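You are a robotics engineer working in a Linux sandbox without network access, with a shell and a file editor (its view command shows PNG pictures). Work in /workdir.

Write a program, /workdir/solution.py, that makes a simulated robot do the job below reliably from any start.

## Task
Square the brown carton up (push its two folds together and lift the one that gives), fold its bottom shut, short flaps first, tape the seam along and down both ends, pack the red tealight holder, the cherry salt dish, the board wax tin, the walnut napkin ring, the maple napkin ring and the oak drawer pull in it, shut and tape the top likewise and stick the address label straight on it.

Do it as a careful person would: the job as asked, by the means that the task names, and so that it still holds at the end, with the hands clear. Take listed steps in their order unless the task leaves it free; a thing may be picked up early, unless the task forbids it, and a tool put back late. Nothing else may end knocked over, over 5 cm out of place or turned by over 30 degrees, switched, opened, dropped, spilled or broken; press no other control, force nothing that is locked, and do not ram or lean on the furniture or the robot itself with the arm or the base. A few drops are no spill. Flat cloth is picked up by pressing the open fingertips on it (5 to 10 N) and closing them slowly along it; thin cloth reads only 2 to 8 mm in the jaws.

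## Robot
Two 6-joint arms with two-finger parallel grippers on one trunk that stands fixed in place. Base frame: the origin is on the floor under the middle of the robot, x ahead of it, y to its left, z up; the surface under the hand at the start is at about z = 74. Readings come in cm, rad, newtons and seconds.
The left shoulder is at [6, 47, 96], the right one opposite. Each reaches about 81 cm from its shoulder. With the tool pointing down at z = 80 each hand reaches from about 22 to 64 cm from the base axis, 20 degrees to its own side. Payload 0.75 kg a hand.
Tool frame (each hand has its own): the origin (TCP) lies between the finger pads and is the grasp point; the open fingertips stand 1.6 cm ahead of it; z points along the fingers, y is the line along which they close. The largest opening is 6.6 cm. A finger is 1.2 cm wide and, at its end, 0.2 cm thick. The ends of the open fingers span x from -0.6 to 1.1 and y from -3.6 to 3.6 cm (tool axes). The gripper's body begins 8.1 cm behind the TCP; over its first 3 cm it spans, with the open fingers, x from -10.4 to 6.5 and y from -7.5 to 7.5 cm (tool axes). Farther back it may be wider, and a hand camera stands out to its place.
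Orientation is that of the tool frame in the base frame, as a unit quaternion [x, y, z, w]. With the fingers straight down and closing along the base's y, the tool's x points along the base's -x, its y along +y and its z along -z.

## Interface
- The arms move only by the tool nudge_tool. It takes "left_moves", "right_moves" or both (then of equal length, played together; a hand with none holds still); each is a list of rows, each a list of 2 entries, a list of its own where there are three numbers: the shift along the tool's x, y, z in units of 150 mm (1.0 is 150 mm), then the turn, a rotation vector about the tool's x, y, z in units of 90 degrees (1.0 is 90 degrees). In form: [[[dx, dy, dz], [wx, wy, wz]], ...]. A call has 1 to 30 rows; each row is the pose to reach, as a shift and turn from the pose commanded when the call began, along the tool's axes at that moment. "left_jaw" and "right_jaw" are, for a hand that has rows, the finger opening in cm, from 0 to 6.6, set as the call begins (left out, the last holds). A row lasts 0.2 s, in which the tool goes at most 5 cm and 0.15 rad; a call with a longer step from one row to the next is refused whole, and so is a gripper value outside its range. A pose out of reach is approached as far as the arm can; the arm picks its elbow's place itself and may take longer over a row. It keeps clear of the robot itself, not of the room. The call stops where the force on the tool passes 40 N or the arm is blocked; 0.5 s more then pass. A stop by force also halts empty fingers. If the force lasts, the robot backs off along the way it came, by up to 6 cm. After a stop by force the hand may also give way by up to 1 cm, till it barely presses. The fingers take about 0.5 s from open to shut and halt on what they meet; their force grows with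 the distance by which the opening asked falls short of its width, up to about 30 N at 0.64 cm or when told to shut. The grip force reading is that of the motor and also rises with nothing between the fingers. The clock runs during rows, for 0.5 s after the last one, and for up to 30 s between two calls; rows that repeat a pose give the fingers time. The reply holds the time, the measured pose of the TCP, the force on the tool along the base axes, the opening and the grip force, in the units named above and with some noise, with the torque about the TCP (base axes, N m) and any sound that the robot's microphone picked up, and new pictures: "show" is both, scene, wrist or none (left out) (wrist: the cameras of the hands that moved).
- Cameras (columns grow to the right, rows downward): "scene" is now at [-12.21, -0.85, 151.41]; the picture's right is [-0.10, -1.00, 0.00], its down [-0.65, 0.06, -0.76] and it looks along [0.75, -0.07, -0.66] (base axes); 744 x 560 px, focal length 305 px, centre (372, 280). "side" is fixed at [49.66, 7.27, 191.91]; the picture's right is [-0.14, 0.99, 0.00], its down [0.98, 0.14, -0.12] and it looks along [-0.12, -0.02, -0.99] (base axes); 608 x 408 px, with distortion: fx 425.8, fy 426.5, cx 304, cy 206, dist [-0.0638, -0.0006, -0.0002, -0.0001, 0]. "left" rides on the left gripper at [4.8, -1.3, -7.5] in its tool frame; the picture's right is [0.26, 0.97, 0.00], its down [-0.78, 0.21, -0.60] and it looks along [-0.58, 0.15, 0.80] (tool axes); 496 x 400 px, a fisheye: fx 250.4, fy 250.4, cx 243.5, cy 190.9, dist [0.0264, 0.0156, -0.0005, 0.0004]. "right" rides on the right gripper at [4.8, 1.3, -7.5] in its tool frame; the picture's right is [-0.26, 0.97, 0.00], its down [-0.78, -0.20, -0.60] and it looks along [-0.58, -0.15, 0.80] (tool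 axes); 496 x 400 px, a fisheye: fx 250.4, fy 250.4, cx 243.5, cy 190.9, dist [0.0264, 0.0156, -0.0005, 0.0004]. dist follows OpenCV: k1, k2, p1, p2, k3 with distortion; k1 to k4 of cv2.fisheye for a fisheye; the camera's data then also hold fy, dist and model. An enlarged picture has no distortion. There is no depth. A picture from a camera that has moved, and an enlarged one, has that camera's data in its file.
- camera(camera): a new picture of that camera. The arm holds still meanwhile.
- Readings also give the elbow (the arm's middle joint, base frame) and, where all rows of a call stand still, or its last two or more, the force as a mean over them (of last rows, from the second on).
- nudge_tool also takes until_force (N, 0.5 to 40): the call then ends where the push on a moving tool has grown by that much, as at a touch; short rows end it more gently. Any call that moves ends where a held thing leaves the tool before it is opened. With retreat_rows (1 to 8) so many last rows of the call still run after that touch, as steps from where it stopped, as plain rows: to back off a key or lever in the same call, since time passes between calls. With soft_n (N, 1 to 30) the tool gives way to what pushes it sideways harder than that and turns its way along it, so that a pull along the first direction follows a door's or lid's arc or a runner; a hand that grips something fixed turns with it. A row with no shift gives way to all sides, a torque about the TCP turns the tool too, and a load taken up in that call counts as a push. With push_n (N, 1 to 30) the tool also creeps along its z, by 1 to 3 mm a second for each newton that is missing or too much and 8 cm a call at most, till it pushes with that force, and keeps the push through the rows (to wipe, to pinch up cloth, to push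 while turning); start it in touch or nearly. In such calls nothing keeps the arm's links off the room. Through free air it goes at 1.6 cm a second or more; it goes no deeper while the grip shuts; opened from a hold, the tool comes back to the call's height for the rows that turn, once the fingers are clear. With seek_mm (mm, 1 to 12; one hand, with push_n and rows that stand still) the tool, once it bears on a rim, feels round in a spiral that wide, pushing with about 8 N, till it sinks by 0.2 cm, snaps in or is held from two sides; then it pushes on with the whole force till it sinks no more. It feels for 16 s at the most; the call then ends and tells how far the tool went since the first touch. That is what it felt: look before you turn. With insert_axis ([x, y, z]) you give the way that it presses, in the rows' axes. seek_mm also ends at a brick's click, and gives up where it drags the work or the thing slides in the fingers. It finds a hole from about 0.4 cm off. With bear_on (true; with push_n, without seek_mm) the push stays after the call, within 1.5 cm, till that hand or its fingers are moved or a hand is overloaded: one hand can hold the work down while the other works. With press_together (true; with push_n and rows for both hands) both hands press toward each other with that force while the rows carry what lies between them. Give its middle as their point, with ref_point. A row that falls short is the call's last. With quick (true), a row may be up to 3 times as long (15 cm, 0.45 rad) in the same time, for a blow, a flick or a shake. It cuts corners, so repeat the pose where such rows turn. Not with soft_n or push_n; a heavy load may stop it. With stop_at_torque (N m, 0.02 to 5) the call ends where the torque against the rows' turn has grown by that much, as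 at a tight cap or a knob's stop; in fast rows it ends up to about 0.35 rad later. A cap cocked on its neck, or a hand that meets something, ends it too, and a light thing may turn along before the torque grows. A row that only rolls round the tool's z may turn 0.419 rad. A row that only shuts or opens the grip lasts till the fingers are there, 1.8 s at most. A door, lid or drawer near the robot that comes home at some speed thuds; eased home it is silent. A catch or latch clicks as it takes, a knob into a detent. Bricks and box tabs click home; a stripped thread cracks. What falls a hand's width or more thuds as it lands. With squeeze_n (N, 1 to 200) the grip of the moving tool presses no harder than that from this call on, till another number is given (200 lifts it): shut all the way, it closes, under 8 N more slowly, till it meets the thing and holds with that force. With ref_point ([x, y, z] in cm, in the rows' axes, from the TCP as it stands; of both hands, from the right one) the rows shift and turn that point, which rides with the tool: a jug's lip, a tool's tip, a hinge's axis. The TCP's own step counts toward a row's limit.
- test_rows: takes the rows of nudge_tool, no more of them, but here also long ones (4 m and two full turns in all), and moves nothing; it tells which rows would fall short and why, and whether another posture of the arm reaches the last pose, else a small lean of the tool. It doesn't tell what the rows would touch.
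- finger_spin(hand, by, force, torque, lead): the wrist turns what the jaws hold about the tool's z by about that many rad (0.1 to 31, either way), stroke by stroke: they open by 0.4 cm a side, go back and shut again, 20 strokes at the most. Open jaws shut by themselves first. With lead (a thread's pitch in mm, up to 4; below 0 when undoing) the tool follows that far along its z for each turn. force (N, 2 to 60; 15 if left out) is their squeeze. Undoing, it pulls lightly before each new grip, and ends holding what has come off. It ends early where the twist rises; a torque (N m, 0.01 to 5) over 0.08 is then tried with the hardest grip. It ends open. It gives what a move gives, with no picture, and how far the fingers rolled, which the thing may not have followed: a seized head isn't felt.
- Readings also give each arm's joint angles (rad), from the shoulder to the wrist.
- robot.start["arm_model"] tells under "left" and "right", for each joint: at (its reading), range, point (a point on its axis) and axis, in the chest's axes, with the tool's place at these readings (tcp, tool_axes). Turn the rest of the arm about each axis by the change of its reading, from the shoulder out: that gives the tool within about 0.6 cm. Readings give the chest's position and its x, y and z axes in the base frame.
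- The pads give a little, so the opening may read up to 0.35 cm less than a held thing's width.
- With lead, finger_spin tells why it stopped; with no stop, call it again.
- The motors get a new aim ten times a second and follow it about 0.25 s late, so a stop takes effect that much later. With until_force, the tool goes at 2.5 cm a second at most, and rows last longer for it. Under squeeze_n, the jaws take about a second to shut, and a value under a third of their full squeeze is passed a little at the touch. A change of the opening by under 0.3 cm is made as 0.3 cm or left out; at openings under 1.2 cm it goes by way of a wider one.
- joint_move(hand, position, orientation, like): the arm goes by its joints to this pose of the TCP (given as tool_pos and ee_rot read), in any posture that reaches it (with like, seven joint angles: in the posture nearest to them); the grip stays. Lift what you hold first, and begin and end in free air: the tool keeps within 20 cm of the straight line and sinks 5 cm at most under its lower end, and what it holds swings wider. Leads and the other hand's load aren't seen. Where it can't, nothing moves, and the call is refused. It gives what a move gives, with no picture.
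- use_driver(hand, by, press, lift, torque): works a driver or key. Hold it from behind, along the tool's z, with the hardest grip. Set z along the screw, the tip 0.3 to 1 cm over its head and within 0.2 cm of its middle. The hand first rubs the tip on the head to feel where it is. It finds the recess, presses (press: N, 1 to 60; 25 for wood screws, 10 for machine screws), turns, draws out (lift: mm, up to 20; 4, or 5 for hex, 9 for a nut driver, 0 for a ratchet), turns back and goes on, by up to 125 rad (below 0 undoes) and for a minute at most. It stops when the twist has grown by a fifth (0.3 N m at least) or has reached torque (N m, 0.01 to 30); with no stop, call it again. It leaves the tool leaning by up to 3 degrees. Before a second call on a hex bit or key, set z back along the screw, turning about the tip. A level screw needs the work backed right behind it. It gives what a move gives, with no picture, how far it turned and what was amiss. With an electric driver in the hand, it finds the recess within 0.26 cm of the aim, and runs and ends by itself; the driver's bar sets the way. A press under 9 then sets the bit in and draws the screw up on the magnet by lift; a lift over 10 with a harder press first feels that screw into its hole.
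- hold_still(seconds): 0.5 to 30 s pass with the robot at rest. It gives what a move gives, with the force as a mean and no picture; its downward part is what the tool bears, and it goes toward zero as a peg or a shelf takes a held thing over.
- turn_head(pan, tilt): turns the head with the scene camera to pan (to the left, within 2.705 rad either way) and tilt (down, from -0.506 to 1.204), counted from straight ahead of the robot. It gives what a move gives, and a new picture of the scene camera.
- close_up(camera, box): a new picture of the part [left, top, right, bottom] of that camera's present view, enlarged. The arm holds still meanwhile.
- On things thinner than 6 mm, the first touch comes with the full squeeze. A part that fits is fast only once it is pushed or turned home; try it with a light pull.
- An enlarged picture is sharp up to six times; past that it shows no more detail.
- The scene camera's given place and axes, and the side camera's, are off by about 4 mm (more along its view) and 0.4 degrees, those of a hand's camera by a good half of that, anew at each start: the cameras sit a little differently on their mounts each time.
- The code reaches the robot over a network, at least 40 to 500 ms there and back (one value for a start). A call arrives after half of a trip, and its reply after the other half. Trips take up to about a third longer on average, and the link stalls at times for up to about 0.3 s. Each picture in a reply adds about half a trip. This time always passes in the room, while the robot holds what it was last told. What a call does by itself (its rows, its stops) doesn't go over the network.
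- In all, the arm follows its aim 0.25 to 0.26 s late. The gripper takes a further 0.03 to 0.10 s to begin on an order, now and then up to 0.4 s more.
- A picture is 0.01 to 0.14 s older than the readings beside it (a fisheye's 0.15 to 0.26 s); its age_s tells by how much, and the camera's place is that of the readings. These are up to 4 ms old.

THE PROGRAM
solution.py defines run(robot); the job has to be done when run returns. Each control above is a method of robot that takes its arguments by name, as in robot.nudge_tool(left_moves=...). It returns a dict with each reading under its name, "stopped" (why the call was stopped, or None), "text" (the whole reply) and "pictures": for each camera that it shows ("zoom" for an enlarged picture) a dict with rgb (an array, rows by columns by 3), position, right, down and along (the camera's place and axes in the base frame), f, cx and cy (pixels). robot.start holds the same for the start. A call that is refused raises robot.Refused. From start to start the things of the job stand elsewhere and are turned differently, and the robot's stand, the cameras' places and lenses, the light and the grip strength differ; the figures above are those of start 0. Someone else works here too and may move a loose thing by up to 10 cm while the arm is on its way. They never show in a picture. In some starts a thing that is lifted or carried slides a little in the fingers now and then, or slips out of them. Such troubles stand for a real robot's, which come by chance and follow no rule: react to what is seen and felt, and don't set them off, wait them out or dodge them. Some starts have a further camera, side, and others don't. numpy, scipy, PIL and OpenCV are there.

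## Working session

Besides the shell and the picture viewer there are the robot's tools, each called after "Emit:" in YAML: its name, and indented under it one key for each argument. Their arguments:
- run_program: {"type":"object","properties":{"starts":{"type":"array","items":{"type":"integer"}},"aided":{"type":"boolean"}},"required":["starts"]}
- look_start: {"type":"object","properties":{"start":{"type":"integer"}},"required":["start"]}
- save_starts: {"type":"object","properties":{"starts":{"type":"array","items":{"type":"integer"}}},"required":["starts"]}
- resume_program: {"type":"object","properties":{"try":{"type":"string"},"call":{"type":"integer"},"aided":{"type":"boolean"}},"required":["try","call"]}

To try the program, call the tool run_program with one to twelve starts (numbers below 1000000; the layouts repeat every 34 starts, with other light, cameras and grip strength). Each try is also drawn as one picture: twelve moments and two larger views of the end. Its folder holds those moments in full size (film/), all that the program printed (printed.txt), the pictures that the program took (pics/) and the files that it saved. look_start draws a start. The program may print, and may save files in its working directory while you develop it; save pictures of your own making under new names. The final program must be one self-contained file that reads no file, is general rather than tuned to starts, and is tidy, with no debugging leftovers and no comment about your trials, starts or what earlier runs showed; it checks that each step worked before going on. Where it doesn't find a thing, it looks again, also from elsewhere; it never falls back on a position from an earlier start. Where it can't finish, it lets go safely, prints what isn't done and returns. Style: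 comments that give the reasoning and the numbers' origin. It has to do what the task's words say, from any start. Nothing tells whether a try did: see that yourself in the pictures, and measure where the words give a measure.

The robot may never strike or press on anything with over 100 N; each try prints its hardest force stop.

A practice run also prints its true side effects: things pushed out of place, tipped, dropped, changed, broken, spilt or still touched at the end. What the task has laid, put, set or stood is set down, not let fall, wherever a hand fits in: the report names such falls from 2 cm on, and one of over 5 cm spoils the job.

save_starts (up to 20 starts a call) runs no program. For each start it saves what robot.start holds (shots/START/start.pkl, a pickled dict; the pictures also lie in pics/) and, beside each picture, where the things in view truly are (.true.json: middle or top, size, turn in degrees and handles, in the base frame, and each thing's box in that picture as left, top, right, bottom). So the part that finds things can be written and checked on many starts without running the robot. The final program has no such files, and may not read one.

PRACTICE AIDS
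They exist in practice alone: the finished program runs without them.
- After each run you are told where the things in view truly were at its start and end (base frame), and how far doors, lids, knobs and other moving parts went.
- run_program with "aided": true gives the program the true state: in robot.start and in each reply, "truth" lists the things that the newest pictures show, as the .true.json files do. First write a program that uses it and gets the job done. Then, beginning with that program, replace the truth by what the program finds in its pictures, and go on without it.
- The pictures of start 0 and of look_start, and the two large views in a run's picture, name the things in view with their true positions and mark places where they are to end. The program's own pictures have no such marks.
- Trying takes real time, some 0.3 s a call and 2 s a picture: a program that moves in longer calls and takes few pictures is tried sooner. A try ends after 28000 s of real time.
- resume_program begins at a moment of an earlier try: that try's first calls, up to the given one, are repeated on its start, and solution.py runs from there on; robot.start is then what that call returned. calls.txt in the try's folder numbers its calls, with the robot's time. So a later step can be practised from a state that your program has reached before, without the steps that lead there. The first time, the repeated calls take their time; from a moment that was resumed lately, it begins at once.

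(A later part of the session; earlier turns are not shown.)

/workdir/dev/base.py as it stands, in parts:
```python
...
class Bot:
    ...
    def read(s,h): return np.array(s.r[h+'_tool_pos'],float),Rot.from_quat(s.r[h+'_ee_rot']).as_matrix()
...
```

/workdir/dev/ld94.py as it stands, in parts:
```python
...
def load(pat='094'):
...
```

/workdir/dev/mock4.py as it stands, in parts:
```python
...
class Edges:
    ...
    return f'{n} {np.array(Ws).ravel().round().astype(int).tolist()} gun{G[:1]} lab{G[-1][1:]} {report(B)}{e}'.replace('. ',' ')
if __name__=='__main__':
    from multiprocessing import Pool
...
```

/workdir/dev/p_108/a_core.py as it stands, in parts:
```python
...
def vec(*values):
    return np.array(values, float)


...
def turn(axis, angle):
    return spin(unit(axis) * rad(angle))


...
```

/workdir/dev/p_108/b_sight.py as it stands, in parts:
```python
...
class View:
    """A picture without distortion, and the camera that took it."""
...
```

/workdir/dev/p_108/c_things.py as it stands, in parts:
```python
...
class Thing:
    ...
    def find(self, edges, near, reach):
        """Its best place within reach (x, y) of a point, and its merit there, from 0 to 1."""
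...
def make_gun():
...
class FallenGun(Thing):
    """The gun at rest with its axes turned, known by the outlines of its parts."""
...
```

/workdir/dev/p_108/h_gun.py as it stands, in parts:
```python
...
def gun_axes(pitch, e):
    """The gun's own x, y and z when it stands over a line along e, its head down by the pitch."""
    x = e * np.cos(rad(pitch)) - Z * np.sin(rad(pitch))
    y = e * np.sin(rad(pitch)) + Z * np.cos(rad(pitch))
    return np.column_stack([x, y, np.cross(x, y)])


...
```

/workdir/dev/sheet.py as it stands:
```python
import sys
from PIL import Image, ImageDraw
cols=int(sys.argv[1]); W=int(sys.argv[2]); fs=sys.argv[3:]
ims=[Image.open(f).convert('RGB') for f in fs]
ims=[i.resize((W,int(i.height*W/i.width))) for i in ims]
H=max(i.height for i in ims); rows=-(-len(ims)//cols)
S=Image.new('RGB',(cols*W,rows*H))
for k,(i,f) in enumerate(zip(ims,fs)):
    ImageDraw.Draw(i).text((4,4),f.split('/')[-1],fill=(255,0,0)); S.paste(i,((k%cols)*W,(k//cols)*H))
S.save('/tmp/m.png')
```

View /tmp/m.png

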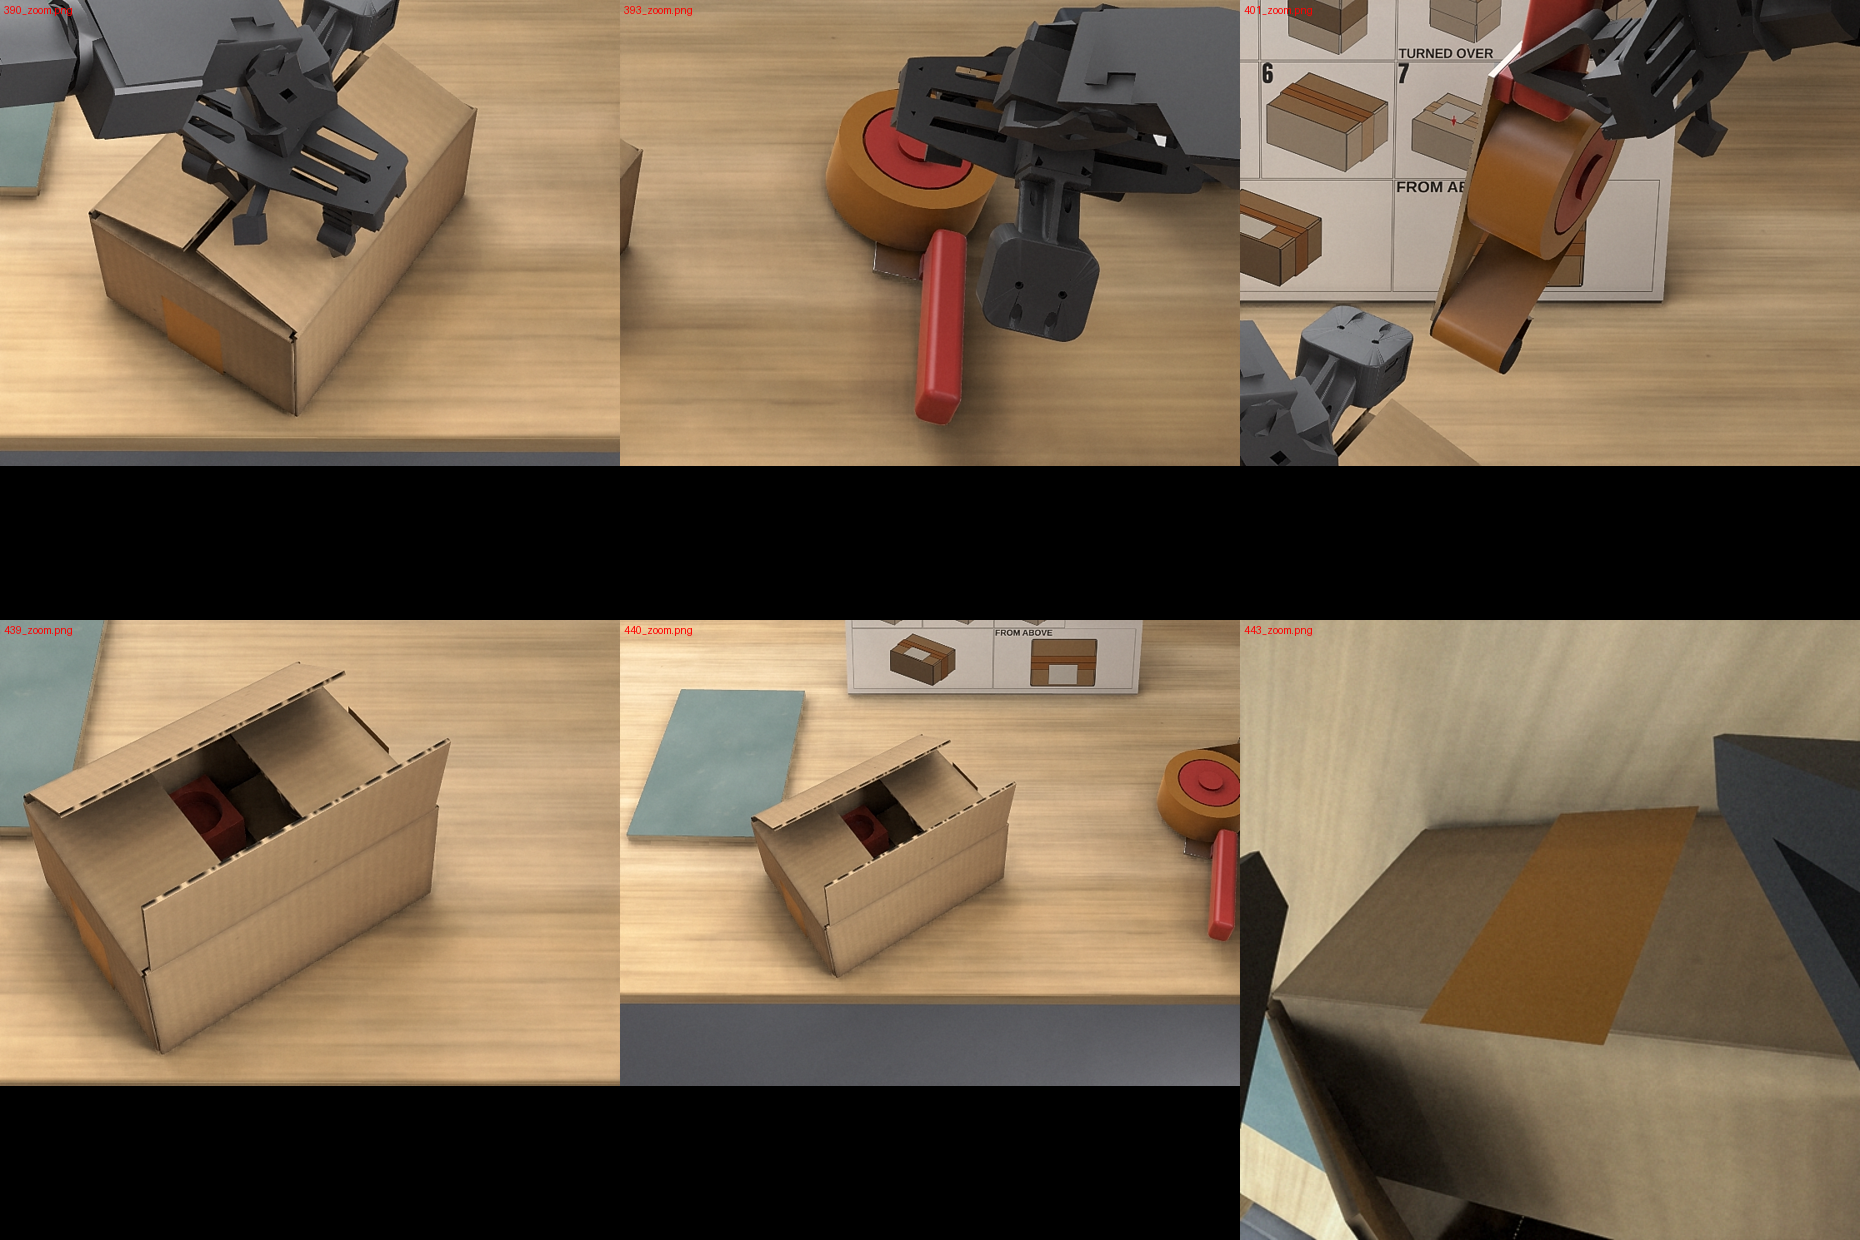

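```bash
cd /workdir/runs; for r in 093 104; do for d in ${r}_*; do echo -n "$d: "; grep -h -E "\] (held|harder): [bt] " $d/log.txt | sed -E 's/.*\] (held|harder): ([bt]) l[0-9]+ r[0-9]+ (f[0-9]+) (b[0-9]+) \| lag [^,]*,[^,]*,([^ ]*) .*/\1 \2 \3 \4 \5;/' | tr '\n' ' '; echo; done; done; sed -n 1,45p /workdir/dev/p/e_square.py
```

```text
093_start26: held b f90 b90 0.0; held t f90 b90 0.1; 
093_start30: held b f90 b90 0.1; held t f90 b90 0.1; 
093_start35: held b f90 b90 0.1; held t f90 b90 0.1; 
093_start36: held b f90 b90 0.1; held t f90 b90 0.1; 
093_start37: held b f90 b90 0.1; 
093_start38: held b f90 b90 0.0; held t f90 b90 0.1; 
093_start47: held b f90 b90 0.0; held t f90 b90 0.1; 
093_start53: held b f90 b90 0.0; held b f90 b90 0.0; held t f90 b90 0.0; 
093_start56: held b f90 b90 0.0; held t f90 b90 0.1; 
093_start60: held b f90 b90 0.1; held b f90 b90 0.0; held t f90 b90 0.1; 
093_start64: held b f90 b90 0.1; held t f90 b90 0.1; 
093_start66: held b f90 b90 0.1; held t f90 b90 0.1; 
104_start40: held b f90 b90 0.1; held t f90 b90 0.1; 
104_start43: held b f90 b90 0.1; held t f90 b90 0.1; 
104_start46: held b f90 b90 0.1; held t f90 b90 0.1; 
104_start49: held b f90 b90 0.1; held t f90 b90 0.1; 
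104_start51: held b f90 b90 0.1; held t f90 b90 0.2; 
104_start52: held b f90 b90 0.1; held t f90 b90 0.2; 
104_start54: held b f90 b90 0.0; held t f90 b90 0.1; 
104_start55: held b f90 b90 0.1; held t f90 b90 0.1; 
104_start57: held b f90 b90 0.1; held t f90 b90 0.1; 
104_start58: held b f90 b90 0.1; held t f90 b90 0.1; 
104_start59: held b f90 b90 0.1; held t f90 b90 0.0; 
104_start61: held b f90 b90 0.1; held t f90 b90 0.1; 


# ---------------------------------------------------------------------------------------------
# What all steps of the job share
# ---------------------------------------------------------------------------------------------

def poke(arm, point, force=NONE):
    """Fingertips at a point, as upright as the arm's reach of 60 cm to the wrist allows."""
    outward = level(point - arm.shoulder)
    lean = deg(np.arcsin(np.clip((np.linalg.norm(outward) - 55) / 21.6, 0.1, 0.6)))
    return tip_at(point, frame_zx(leaning((-unit(outward), lean)), -outward), force)


def raised(pose, by):
    return pose[0] + by * Z, pose[1]


class Step:
    def __init__(self, bench):
        self.bench, self.body = bench, bench.body
        self.left, self.right = self.body.arms

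    @property
    def carton(self):
        return self.bench.carton

    def hands(self, poses, **options):
        """Moves both hands through a list of (left pose, right pose)."""
        self.body.move(*map(list, zip(*poses)), **options)

    def reach(self, poses, **options):
        """Takes both hands to poses through free air; the wrists keep their bends."""
        ways = [self.body.arc(arm, pose, arm.q[4]) for arm, pose in zip(self.body.arms, poses)]
        self.body.move(*ways, step=4.8, twist=0.14, **options)

    def fly(self, arm, pose, bend=1, **options):
        """Takes one hand to a pose through free air."""
        self.body.go(arm, self.body.arc(arm, pose, bend), step=4.8, twist=0.14, **options)

    def press(self, arm, way):
        """Goes down to a pose with a force, and lets all of that force come through.

        A joint that has hardly turned on the way may have its friction on the wrong side.
        """
        self.body.go(arm, way, step=1)
```

```bash
cd /workdir/runs/108_start120; python3 /workdir/dev/sheet.py 3 620 pics/348_zoom.png pics/360_zoom.png pics/375_zoom.png pics/390_zoom.png pics/467_zoom.png pics/470_zoom.png; sed -n 45,60p /workdir/dev/p/e_square.py; sed -n 322,340p calls.txt | tr '\n' ';'
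```

```text
        self.body.go(arm, way, step=1)
        torques = arm.torques(arm.q, arm.aim[2])[1]
        arm.slack = np.where(np.abs(torques) > 1, -np.sign(torques), arm.slack)
        self.body.go(arm, arm.aim)

    def rise(self, by, *arms):
        self.body.move(**{arm.name: raised(arm.aim, by) for arm in arms or self.body.arms}, step=2)


# ---------------------------------------------------------------------------------------------
# Squaring the carton up
# ---------------------------------------------------------------------------------------------

CORNER = vec(0.84, 0, 1.6)  # the corner of the shut fingertips on their steeper side


322 795.9 s nudge_tool;323 796.2 s close_up;324 803.2 s nudge_tool;325 805.0 s nudge_tool;326 808.1 s nudge_tool;327 810.2 s nudge_tool;328 812.8 s nudge_tool;329 819.6 s hold_still;330 822.6 s nudge_tool;331 827.9 s nudge_tool;332 832.8 s nudge_tool;333 836.1 s nudge_tool;334 837.1 s nudge_tool;335 838.4 s nudge_tool;336 839.5 s nudge_tool;337 839.9 s close_up;338 847.1 s nudge_tool;339 848.8 s nudge_tool;340 849.2 s close_up;
```

View /tmp/m.png

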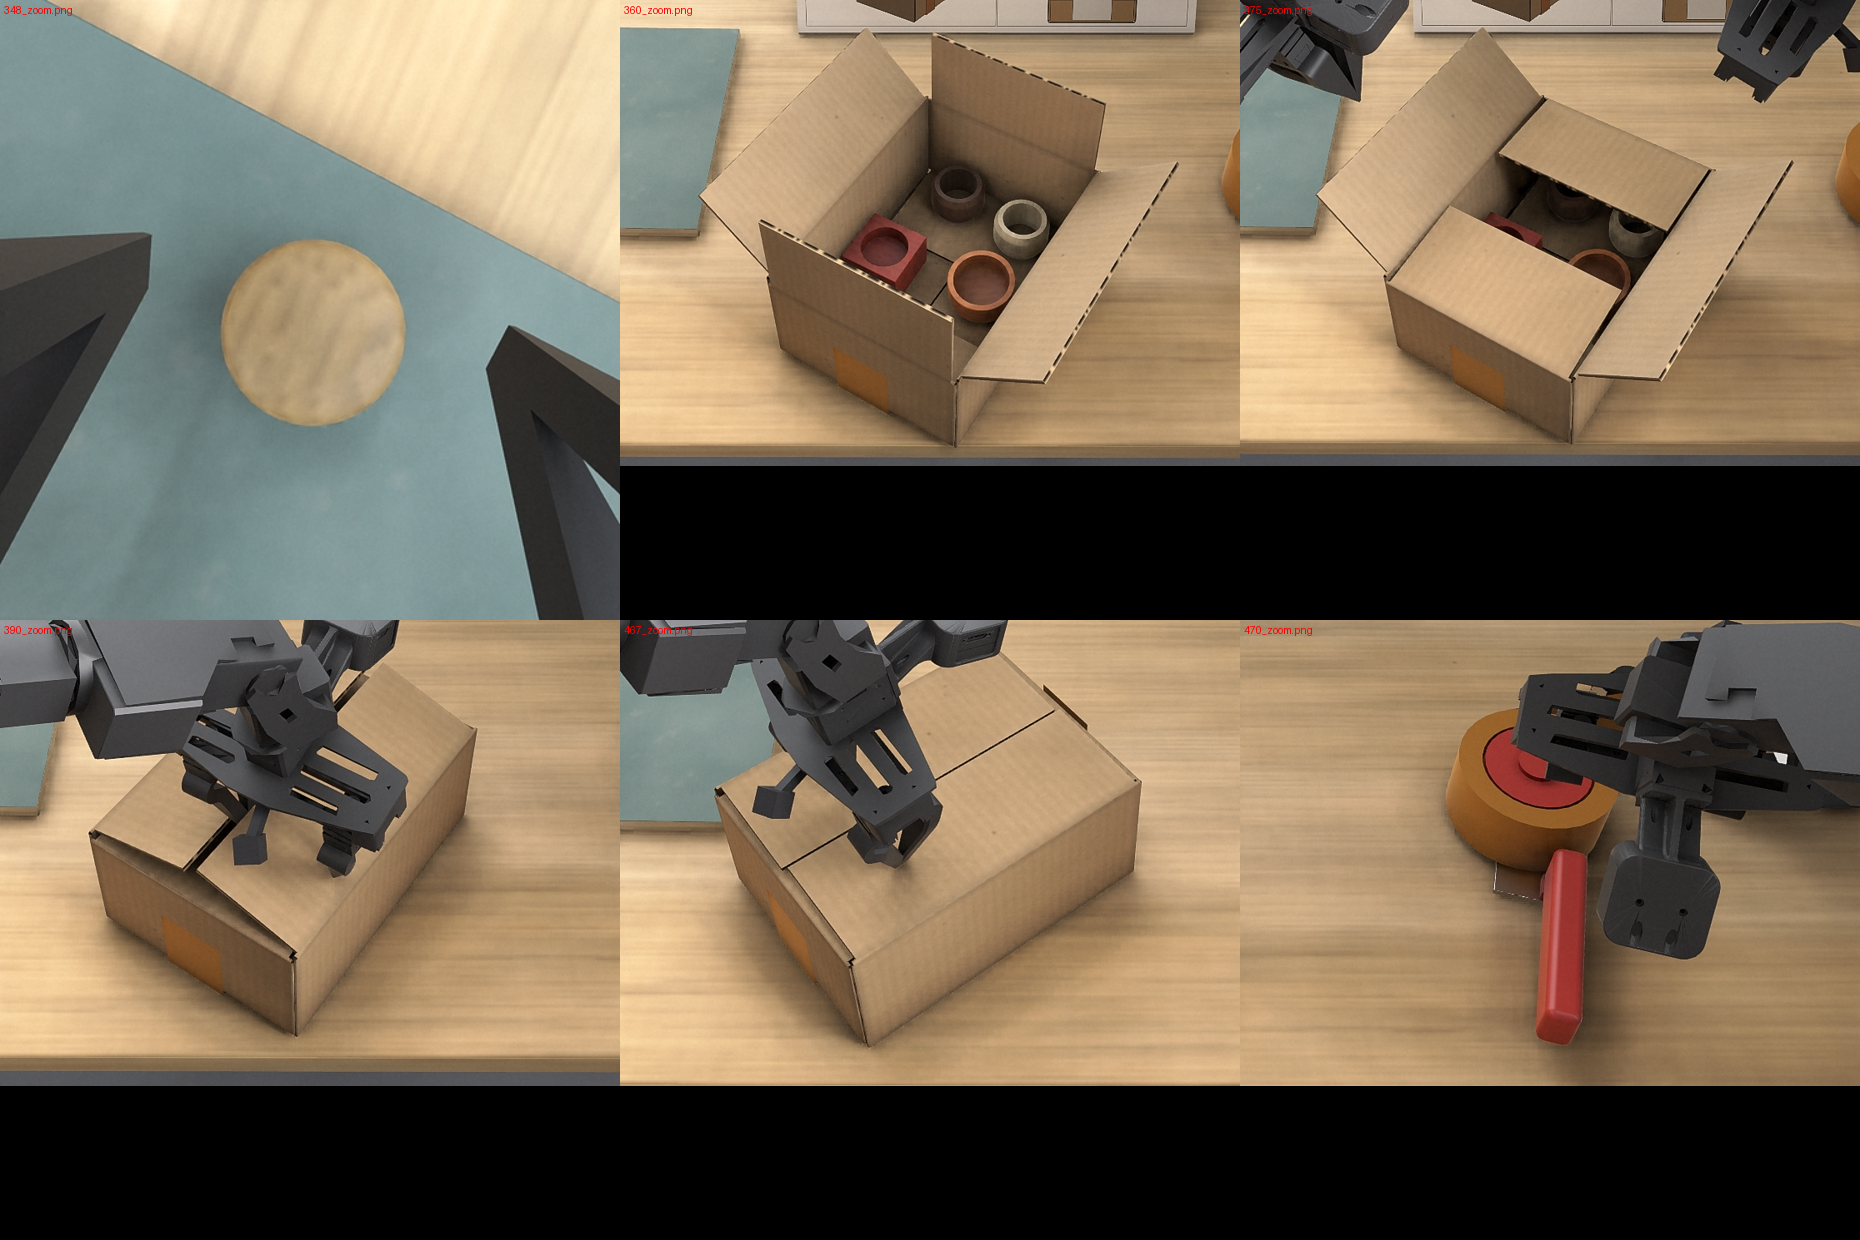

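```bash
cd /workdir/runs/108_start115; cat printed.txt; ls pics | grep png | tail -32 | tr '\n' ' '; cd /workdir/dev/p; grep -n "class Thing" -A95 c_things.py | sed -n 1,100p; grep -n "^HANDLE\|^HEAD\|^ROLLER\|def make_gun" -A7 c_things.py | head -70; grep -n "class FallenGun" -A40 c_things.py
```

```text
The tape gun has left the fingers before it was laid down.
Trouble with shutting and taping its bottom: stopped in row 8 (right hand): the held thing left the tool; the commanded pose is now the measured one.
Trouble with shutting and taping its bottom: the fingers missed the tape gun.
Trouble with shutting and taping its bottom: the fingers missed the tape gun.
Trouble with shutting and taping its bottom: the fingers missed the tape gun.
Not done: shutting and taping its bottom; turning it over; moving it within reach; opening its top; packing the red tealight holder; packing the cherry salt dish; packing the board wax tin; packing the walnut napkin ring; packing the maple napkin ring; packing the oak drawer pull; shutting and taping its top; putting the tape gun back; sticking the label on.
222_zoom.png 234_zoom.png 236_zoom.png 237_zoom.png 238_zoom.png 240_zoom.png 243_zoom.png 255_zoom.png 256_zoom.png 266_zoom.png 267_zoom.png 268_zoom.png 270_zoom.png 272_zoom.png 284_zoom.png 285_zoom.png 295_zoom.png 296_zoom.png 297_zoom.png 300_zoom.png 302_zoom.png 313_zoom.png 316_zoom.png 317_zoom.png 318_zoom.png 320_zoom.png 322_zoom.png 335_zoom.png 336_zoom.png 337_zoom.png 339_zoom.png 341_zoom.png 275:class Thing:
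276-    """A rigid thing on the table, known by its outline, some marks on it and its tint.
277-
278-    All points are in the thing's own frame, with z from its foot. A tint is the log of the
279-    colour less that of the table's wood, as (red - green, blue - green, green).
280-    """
281-
282-    enough = 0.4  # the merit from which it counts as seen; stray edges give up to 0.25
283-
284-    def __init__(self, name, solid, marks, spots, tint, bulk, period=0, foot=0.0):
285-        self.name, self.solid, self.marks = name, solid, marks
286-        self.spots, self.tint = np.array(spots, float), vec(*tint)
287-        self.bulk = bulk      # rounded boxes that contain it: x from, to, y from, to, rounding, top
288-        self.period = period  # the turn after which it looks the same; 0 if it is round
289-        self.foot = foot      # height of what it stands on, over the table
290-        self.place = None     # x, y, yaw where it was last seen
291-
292-    def at(self, points, place=None):
293-        place = self.place if place is None else place
294-        return placed(np.asarray(points, float), *place) + self.foot * Z
295-
296-    def own(self, points, place):
297-        return (points - self.at(NONE, place)) @ about_z(rad(place[2]))
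298-
299-    def points(self, place=None):
300-        marks = self.marks.reshape(-1, 3)
301-        return self.at(marks if self.solid is None else np.concatenate([self.solid, marks]), place)
302-
303-    def distance(self, points):
304-        """From each of the points to the thing; below 0 inside it."""
305-        own = self.own(points, self.place)
306-        gaps = []
307-        for x0, x1, y0, y1, rounding, top in self.bulk:
308-            beyond = np.maximum((x0, y0) - own[..., :2], own[..., :2] - (x1, y1))
309-            aside = np.linalg.norm(np.maximum(beyond, 0), axis=-1) + np.minimum(beyond.max(axis=-1), 0)
310-            aside, above = aside - rounding, own[..., 2] - top
311-            gaps.append(np.where((aside > 0) & (above > 0), np.hypot(aside, above),
312-                                 np.maximum(aside, above)))
313-        return np.min(gaps, axis=0)
314-
315-    def strokes(self, view, place):
316-        marks = self.at(self.marks, place)
317-        if self.solid is None:
318-            return marks
319-        return np.concatenate([silhouette(view, self.at(self.solid, place)), marks])
320-
321-    def likeness(self, view, points):
322-        """How well the tint fits, from 0 to 1. Light and shade count less than hue."""
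323-        off = (sample(view.tints(), view.project(points)) - self.tint) / vec(0.11, 0.11, 0.45)
324-        return np.exp(-0.5 * np.sum(off ** 2, axis=-1)).mean(axis=-1)
325-
326-    def find(self, edges, near, reach):
327-        """Its best place within reach (x, y) of a point, and its merit there, from 0 to 1."""
328-        view, shifts = edges.view, level_grid(*reach, 0.7)
329-        blur = round(0.3 * view.scale(vec(*near[:2], TABLE)))
330-        leads = []
331-        for yaw in np.arange(0, self.period, 5) if self.period else [0]:
332-            place = (*near[:2], yaw)
333-            likeness = self.likeness(view, self.at(self.spots, place) + shifts[:, None])
334-            likely = np.argsort(likeness)[-max(300, np.sum(likeness > 0.7)):]
335-            scores = edges.sweep(self.strokes(view, place), shifts[likely], blur) * likeness[likely]
336-            leads += [(scores[i], *(near[:2] + shifts[likely[i], :2]), yaw)
337-                      for i in np.argsort(scores)[-3:]]
338-        found = [self.traced(edges, lead[1:]) for lead in sorted(leads)[-3:]]
339-        return max(((place, fit * np.sqrt(self.likeness(view, self.at(self.spots, place))))
340-                    for place, fit in found), key=lambda pair: pair[1])
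341-
342-    def traced(self, edges, place, stages=((3, 0.4), (1, 0.1))):
343-        """The nearby place that suits the edges best, by stages of (blur, step), and its fit."""
344-        for blur, step in stages:
345-            own = self.own(self.strokes(edges.view, place), place)
346-            place, _ = climb(lambda at: edges.agreement(self.at(own, at), blur).mean(), place,
347-                             [step, step, 5 * step * bool(self.period)], 3)
348-        return place, edges.agreement(self.at(own, place)).mean()
349-
350-
351-BOARD = 1.2  # the goods wait on a board this thick
352-NO_STROKES = np.zeros((0, 2, 3))
353-
354-
355-def ring_of_spots(radius, z):
356-    return circle(z * Z, radius, count=10).mean(axis=1)
357-
358-
359-class Ware(Thing):
360-    """One of the goods, made of convex parts on an upright axis.
361-
362-    After a fall it may rest upside down or on its side, that is, tilted about its y.
363-    """
364-
365-    def __init__(self, name, parts, radii, tint, period=0, side=90, under=None):
366-        """Takes the radii of a circle and of the tint on its top, its tilt on its side, and the
367-        tint of the rest of it if that differs.
368-        """
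369-        super().__init__(name, None, NO_STROKES, [], tint, [], period, BOARD)
370-        self.make = parts, radii, (tint, under or tint), period
430:ROLLER = vec(10.6, -6, 2.9)
431:HEAD = [lathed((5.4, 0.5), (5.4, 5.3)), lathed((1.22, 0.3), (1.22, 5.4)) + level(ROLLER),
432-        np.array([(-7.4, 1.4, 0), (-7.4, -4.3, 0), (10.1, -6.8, 0), (10.7, -5.9, 0), (3, 1.4, 0)])]
433:HANDLE = block((-18.85, -3.6, 1.7), (-6.2, -1.6, 4.5))
434-RED, ORANGE = (0.79, 0.2, -0.8), (0.24, -0.39, -0.42)  # of the handle and of the tape
435-WHITE = (-0.17, 0.26, 0.56)  # of paper
436-
437-
438:def make_gun():
439-    marks = np.concatenate([circle(5.3 * Z, 3.75), circle(5.3 * Z, 5.4),
440-                            circle(ROLLER + 2.5 * Z, 1.22, count=10)])
441-    spots = list(ring_of_spots(2.5, 5.3)) + [(x, -2.6, 4.5) for x in range(-17, -7, 2)]
442-    bulk = [(0, 0, 0, 0, 5.4, 5.8), (5, 10, -6, -2, 2, 5.8), (-18, -5, -2.6, -2.6, 1.2, 4.7),
443-            (-7, -4, -2, 2, 0, 0.5)]
444-    return Thing('tape gun', HANDLE, marks, spots, RED, bulk, 360)
445-
447:class FallenGun(Thing):
448-    """The gun at rest with its axes turned, known by the outlines of its parts."""
449-
450-    def __init__(self, axes):
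451-        self.axes = axes
452-        self.lift = -(np.concatenate(HEAD + [HANDLE]) @ axes[2]).min() * Z
453-        self.parts = [self.lying(part) for part in HEAD + [HANDLE]]
454-        spots = [*ring_of_spots(5, 2.9), ROLLER - Z, ROLLER + Z,
455-                 *((x, -2.6, 3.1) for x in range(-18, -7, 2))]
456-        super().__init__('tape gun', np.concatenate(self.parts), NO_STROKES, self.lying(spots),
457-                         [ORANGE] * 12 + [RED] * 6, [], 360)
458-
459-    def lying(self, points):
460-        return np.asarray(points, float) @ self.axes.T + self.lift
461-
462-    def strokes(self, view, place):
463-        return np.concatenate([silhouette(view, self.at(part, place)) for part in self.parts])
464-
465-
466-def make_label():
467-    """The label in its feeder: origin under the label's middle, its free end toward -x."""
468-    marks = np.concatenate([rectangle(-5, 5, -3.5, 3.5, 7.5),
469-                            rectangle(-2.6, 9.15, -5.9, 5.9, 7.3)[12:36]])
470-    spots = [(x, y, 7.5) for x in (-4.5, -1, 1.5, 4.5) for y in (-3.1, 3.1)]
471-    return Thing('address label', None, marks, spots, WHITE, [(-5, 9.3, -6, 6, 0, 7.6)], 360)
```

```bash
cd /workdir/runs/108_start115; ls pics | grep png | awk -F_ '$1>150 && $1<245' | tr '\n' ' '; python3 /workdir/dev/sheet.py 4 470 $(ls pics/*.png | awk -F'[/_]' '$2>160 && $2<245' | tail -12)
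```

```text
161_zoom.png 165_zoom.png 173_zoom.png 181_zoom.png 182_zoom.png 191_zoom.png 192_zoom.png 202_zoom.png 204_zoom.png 205_zoom.png 215_zoom.png 216_zoom.png 218_zoom.png 220_zoom.png 222_zoom.png 234_zoom.png 236_zoom.png 237_zoom.png 238_zoom.png 240_zoom.png 243_zoom.png 
```

View /tmp/m.png

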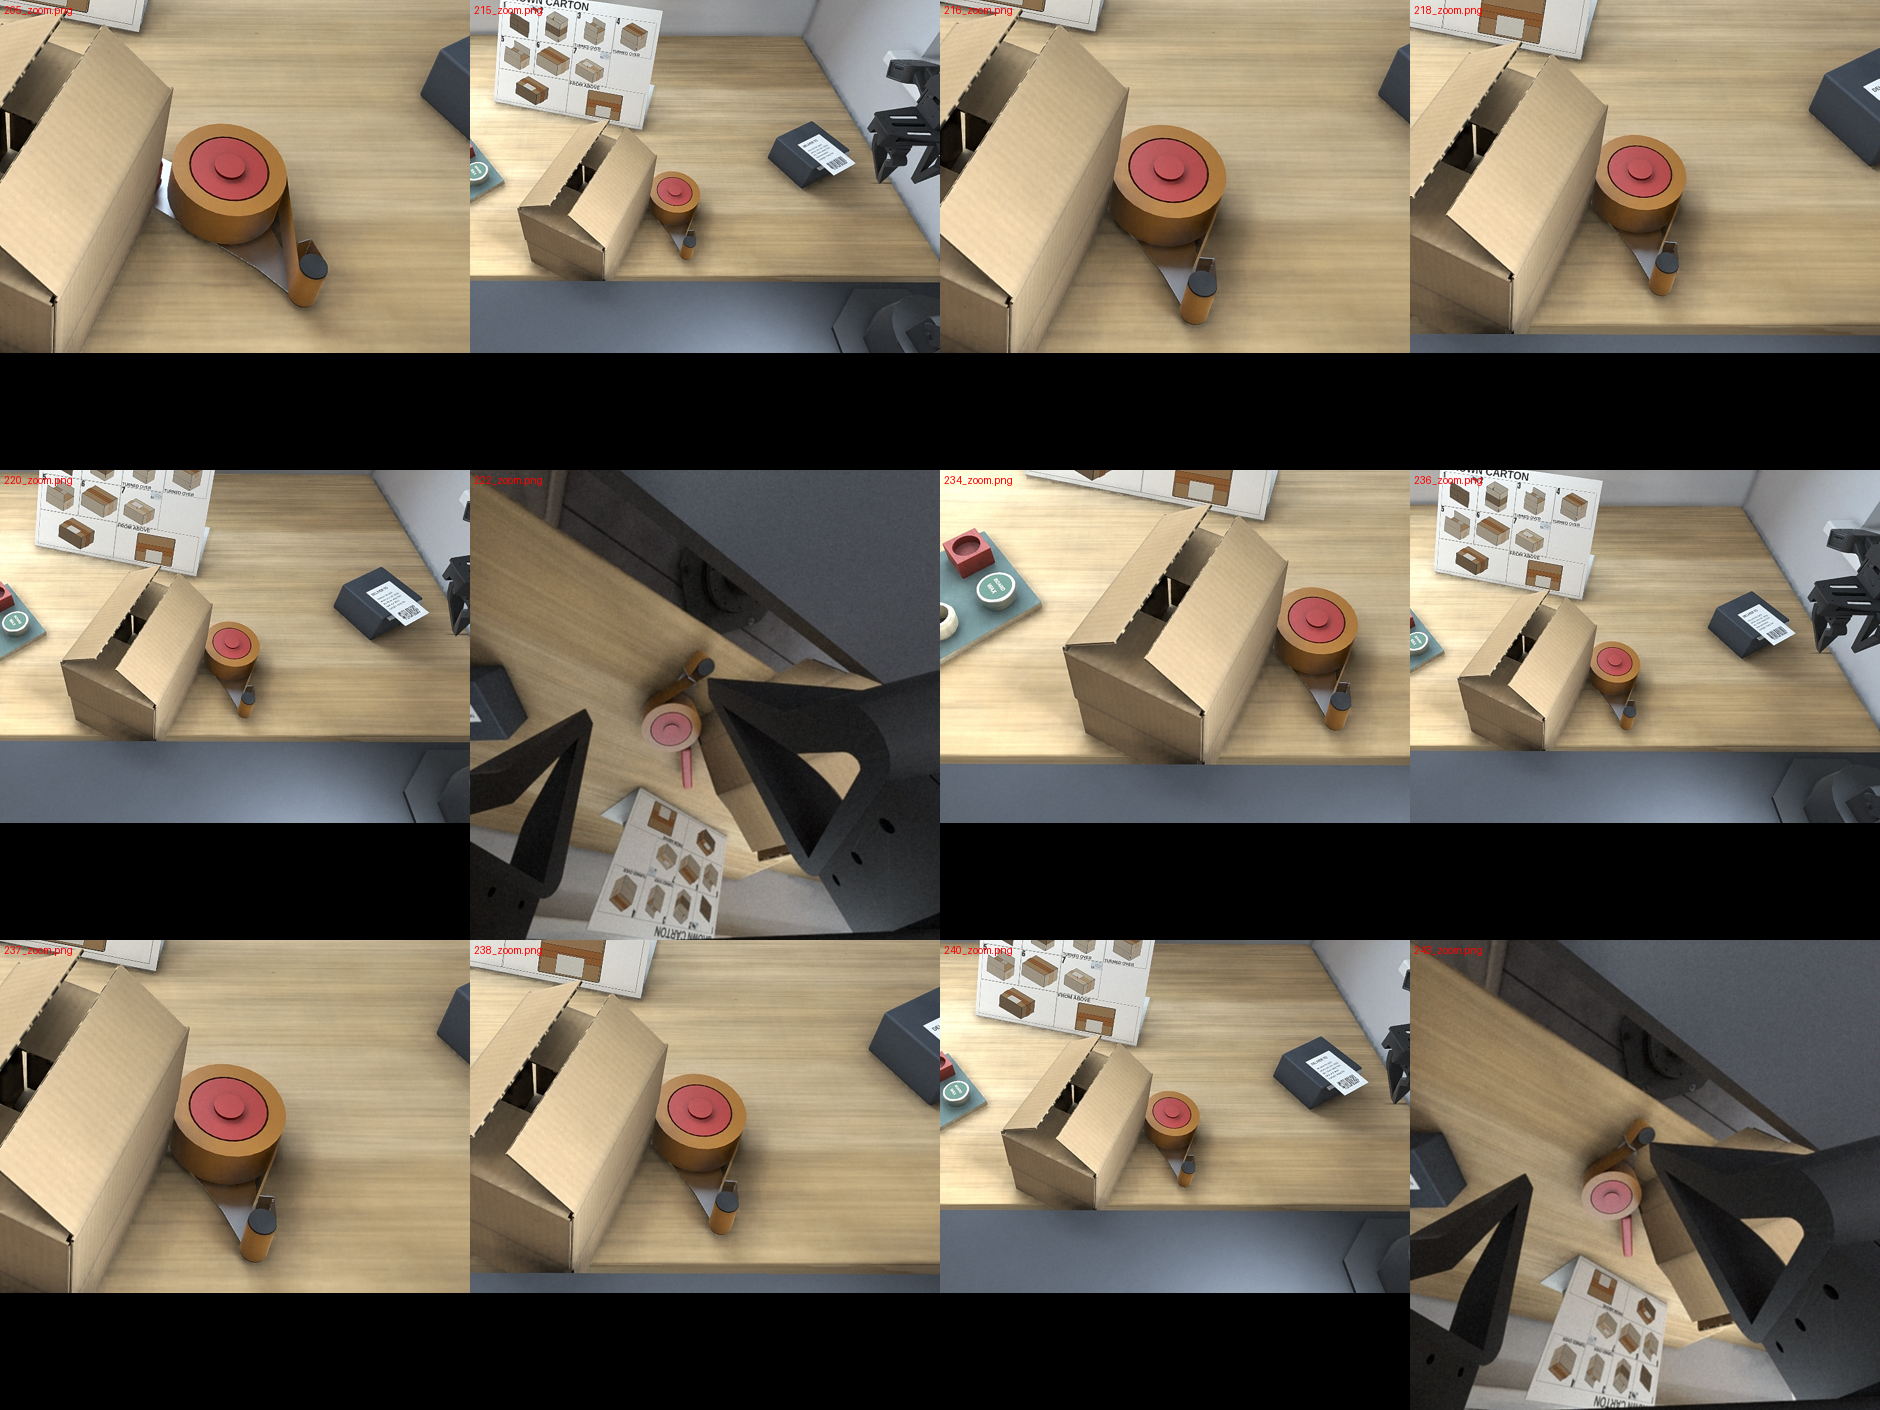

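```bash
cd /workdir/dev; cat > /tmp/g1.py <<'E'
import sys, json, numpy as np
from PIL import Image
src=''.join(open(f'/workdir/dev/p/{n}.py').read() for n in 'a_core b_sight c_things d_bench e_square f_turn g_fold h_gun'.split())
log=lambda *a: None
exec(src)
np.set_printoptions(precision=1, suppress=True)
def pic(run,n):
    d=json.load(open(f'/workdir/runs/{run}/pics/{n}_zoom.json')); d['rgb']=np.array(Image.open(f'/workdir/runs/{run}/pics/{n}_zoom.png').convert('RGB')); return d
if __name__=='__main__':
  for n,near,reach in ((161,(52,-22),(28,46)),(165,(50,-20),(12,12)),(181,(52,-22),(28,46)),(191,(52,-22),(28,46)),(204,(52,-22),(28,46)),(205,(43,-18),(8,8)),(216,(41,-16),(8,8)),(218,(41,-16),(12,12)),(222,(41,-16),(12,12)),(237,(41,-16),(8,8))):
    e=Edges(View(pic('108_start115',n))); o=f'{n}'
    for axes in (np.eye(3), turn(X, 180), *(gun_axes(pitch, X) for pitch in (-7, 130, 201))):
        p,m=FallenGun(axes).find(e,vec(*near),reach); o+=f' | {p} {m:.2f}'
    p,m=make_gun().find(e,vec(*near),reach); print(o,'|| plain',p,round(m,2))
E
OMP_NUM_THREADS=1 python3 /tmp/g1.py; cd /workdir/runs/108_start115; python3 /workdir/dev/sheet.py 4 470 pics/{161,165,173,181,182,191,192,204}_zoom.png; cat /workdir/dev/p/b_sight.py | sed -n 1,100p
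```

```text
161 | [ 47.5 -25.9  86.6] 0.12 | [ 49.5 -26.8  97. ] 0.08 | [ 42.2 -26.6 123.5] 0.10 | [ 45.2 -26.2 177.1] 0.17 | [ 47.2 -24.1 292.5] 0.11 || plain [ 47.4 -25.9  -6.4] 0.35
165 | [ 47.4 -25.9 353.8] 0.27 | [ 47.7 -25.9  17.9] 0.11 | [ 43.9 -22.4  24. ] 0.06 | [ 45.6 -24.9 182.8] 0.10 | [ 46.9 -24.1 290.9] 0.08 || plain [ 47.4 -25.9 353.8] 0.6
181 | [ 63.7 -32.5 224. ] 0.13 | [ 64.  -32.5 165.5] 0.29 | [ 68.  -38.8 161.4] 0.10 | [ 58.8 -28.6  35.5] 0.08 | [ 56.  -24.1 342. ] 0.14 || plain [ 64.  -32.8 267.6] 0.1
191 | [ 51.4 -31.  235.5] 0.16 | [ 51.5 -31.  176.6] 0.25 | [ 50.8 -31.6 227.5] 0.12 | [ 47.2 -27.4  45.2] 0.10 | [ 54.4 -27.8 345.5] 0.11 || plain [ 49.4 -34.5 172.8] 0.12
204 | [ 39.8 -17.7 238.1] 0.23 | [ 39.9 -17.7 179.5] 0.18 | [ 34.8 -15.8  66.2] 0.11 | [ 38.4 -18.2 198. ] 0.11 | [ 39.8 -16.5 288.5] 0.10 || plain [ 39.6 -17.6 238.5] 0.25
205 | [ 39.7 -17.7 238.4] 0.23 | [ 39.9 -17.8 179.4] 0.17 | [ 39.7 -15.7 303. ] 0.08 | [ 37.7 -19.2 182.1] 0.11 | [ 39.7 -17.4 267.1] 0.08 || plain [ 39.7 -17.7 238.4] 0.28
216 | [ 39.5 -16.  215.9] 0.17 | [ 39.7 -16.1 156.9] 0.16 | [ 33.5 -16.4  98.6] 0.07 | [ 36.8 -20.8 159.8] 0.08 | [ 39.6 -15.5 278. ] 0.07 || plain [ 39.5 -16.  216.2] 0.2
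218 | [ 39.5 -16.1 215.9] 0.17 | [ 39.7 -16.1 157. ] 0.17 | [ 33.3 -16.2  97.5] 0.08 | [ 37.3 -18.1 177. ] 0.10 | [ 39.6 -15.6 276.5] 0.07 || plain [ 39.5 -16.  216.2] 0.2
222 | [ 39.7 -16.8 213.6] 0.13 | [ 39.8 -16.7 154.2] 0.09 | [ 34.4  -8.3 249. ] 0.07 | [35.7 -7.1 62.5] 0.07 | [ 35.3 -15.4  43.8] 0.09 || plain [ 34.4 -18.6 209.5] 0.0
237 | [ 39.5 -16.1 215.8] 0.17 | [ 39.7 -16.1 156.9] 0.16 | [ 33.5 -16.2  97.8] 0.08 | [ 36.9 -20.8 160. ] 0.10 | [ 39.6 -15.5 277.8] 0.08 || plain [ 39.5 -16.  216.1] 0.2


# ---------------------------------------------------------------------------------------------
# Pictures
# ---------------------------------------------------------------------------------------------

class View:
    """A picture without distortion, and the camera that took it."""

    def __init__(self, picture, mount=np.zeros(6)):
        self.rgb = np.asarray(picture['rgb'], np.float32)
        self.size = vec(*self.rgb.shape[1::-1])
        self.f, self.centre = picture['f'], vec(picture['cx'], picture['cy'])
        self.given = vec(*picture['position']), np.array(
            [picture['right'], picture['down'], picture['along']], float)
        self.tinted = None
        self.remount(mount)

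    def remount(self, mount):
        """Corrects the camera by a shift and a rotation vector in its own axes."""
        position, axes = self.given
        self.position, self.axes = position + mount[:3] @ axes, spin(mount[3:]).T @ axes

    def carried(self, read, true):
        """Moves the camera along with a hand, from that hand's read pose to its true one."""
        R = true[1] @ read[1].T
        self.position, self.axes = true[0] + R @ (self.position - read[0]), self.axes @ R.T
        return self

    def project(self, points):
        local = (np.asarray(points, float) - self.position) @ self.axes.T
        return self.centre + self.f * local[..., :2] / local[..., 2:]

    def scale(self, point):
        """Pixels to the cm at a point."""
        return self.f / ((point - self.position) @ self.axes[2])

    def tints(self):
        """Each pixel's tint (see Thing). Most of a picture of the work top is wood or card."""
        if self.tinted is None:
            tone = np.log(blurred(self.rgb, 1.0) + 10)
            tone = np.dstack([tone[..., 0] - tone[..., 1], tone[..., 2] - tone[..., 1], tone[..., 1]])
            wooden = (tone[..., 0] > 0.03) & (tone[..., 0] < 0.3) & (tone[..., 1] < -0.12)
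            self.tinted = tone - np.median(tone[wooden] if wooden.any() else tone[0], axis=0)
        return self.tinted

    def shows(self, pixels, margin=2):
        return np.all((pixels >= margin) & (pixels <= self.size - 1 - margin), axis=-1)


def sample(image, pixels):
    """The image's values at any array of (column, row)."""
    pixels = np.asarray(pixels, np.float32)
    flat = pixels.reshape(-1, 2)
    padded = np.resize(flat, (len(flat) // 512 + 1, 512, 2))  # remap wants a modest 2-D map
    values = cv2.remap(image, padded, None, cv2.INTER_LINEAR, borderMode=cv2.BORDER_REPLICATE)
    return values.reshape(-1, *image.shape[2:])[:len(flat)].reshape(
        pixels.shape[:-1] + image.shape[2:])


def blurred(image, sigma):
    return cv2.GaussianBlur(image, (0, 0), sigma)


def peaks(strength, steps):
    """For each row: the step of its highest value, refined by a parabola, and that value."""
    rows = np.arange(len(strength))
    best = np.argmax(strength[:, 1:-1], axis=1) + 1
    a, b, c = (strength[rows, best + i] for i in (-1, 0, 1))
    share = np.clip((a - c) / np.minimum(2 * (a - 2 * b + c), -1e-9), -0.5, 0.5)
    return steps[best] + share * (steps[1] - steps[0]), np.where((b >= a) & (b >= c), b, 0)


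# ---------------------------------------------------------------------------------------------
# Calibration: the open fingertips, seen by the scene camera, tie the arms and the camera together
# ---------------------------------------------------------------------------------------------

# The last 3 cm of the open finger on the tool's +y side, as measured in enlarged pictures: four
# corners at the tip, then four farther back. The other finger is its mirror image.
FINGER = np.array([[x, y, z] for z, xs, ys in ((1.6, (-0.16, 0.84), (3.3, 3.44)),
                                               (-1.4, (-1.26, 1.45), (3.61, 4.78)))
                   for x in xs for y in ys])


def finger_outline(view, pose, corners):
    """Points on a finger's outline as weights of its corners, and the outward normals there."""
    pixels = view.project(pose[0] + corners @ pose[1].T)
    hull = cv2.convexHull(pixels.astype(np.float32), returnPoints=False).ravel()
    weights, normals = [], []
    for a, b in zip(hull, np.roll(hull, -1)):
        along = pixels[b] - pixels[a]
        length = np.linalg.norm(along)
        if min(a, b) < 4 and length > 1:  # between two rear corners the finger goes on
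            count = int(length / 6) + 1
            for share in (np.arange(count) + 0.5) / count:
                weights.append(np.eye(8)[a] * (1 - share) + np.eye(8)[b] * share)
                normals.append(vec(along[1], -along[0]) / length)
    return np.array(weights), np.array(normals)
```

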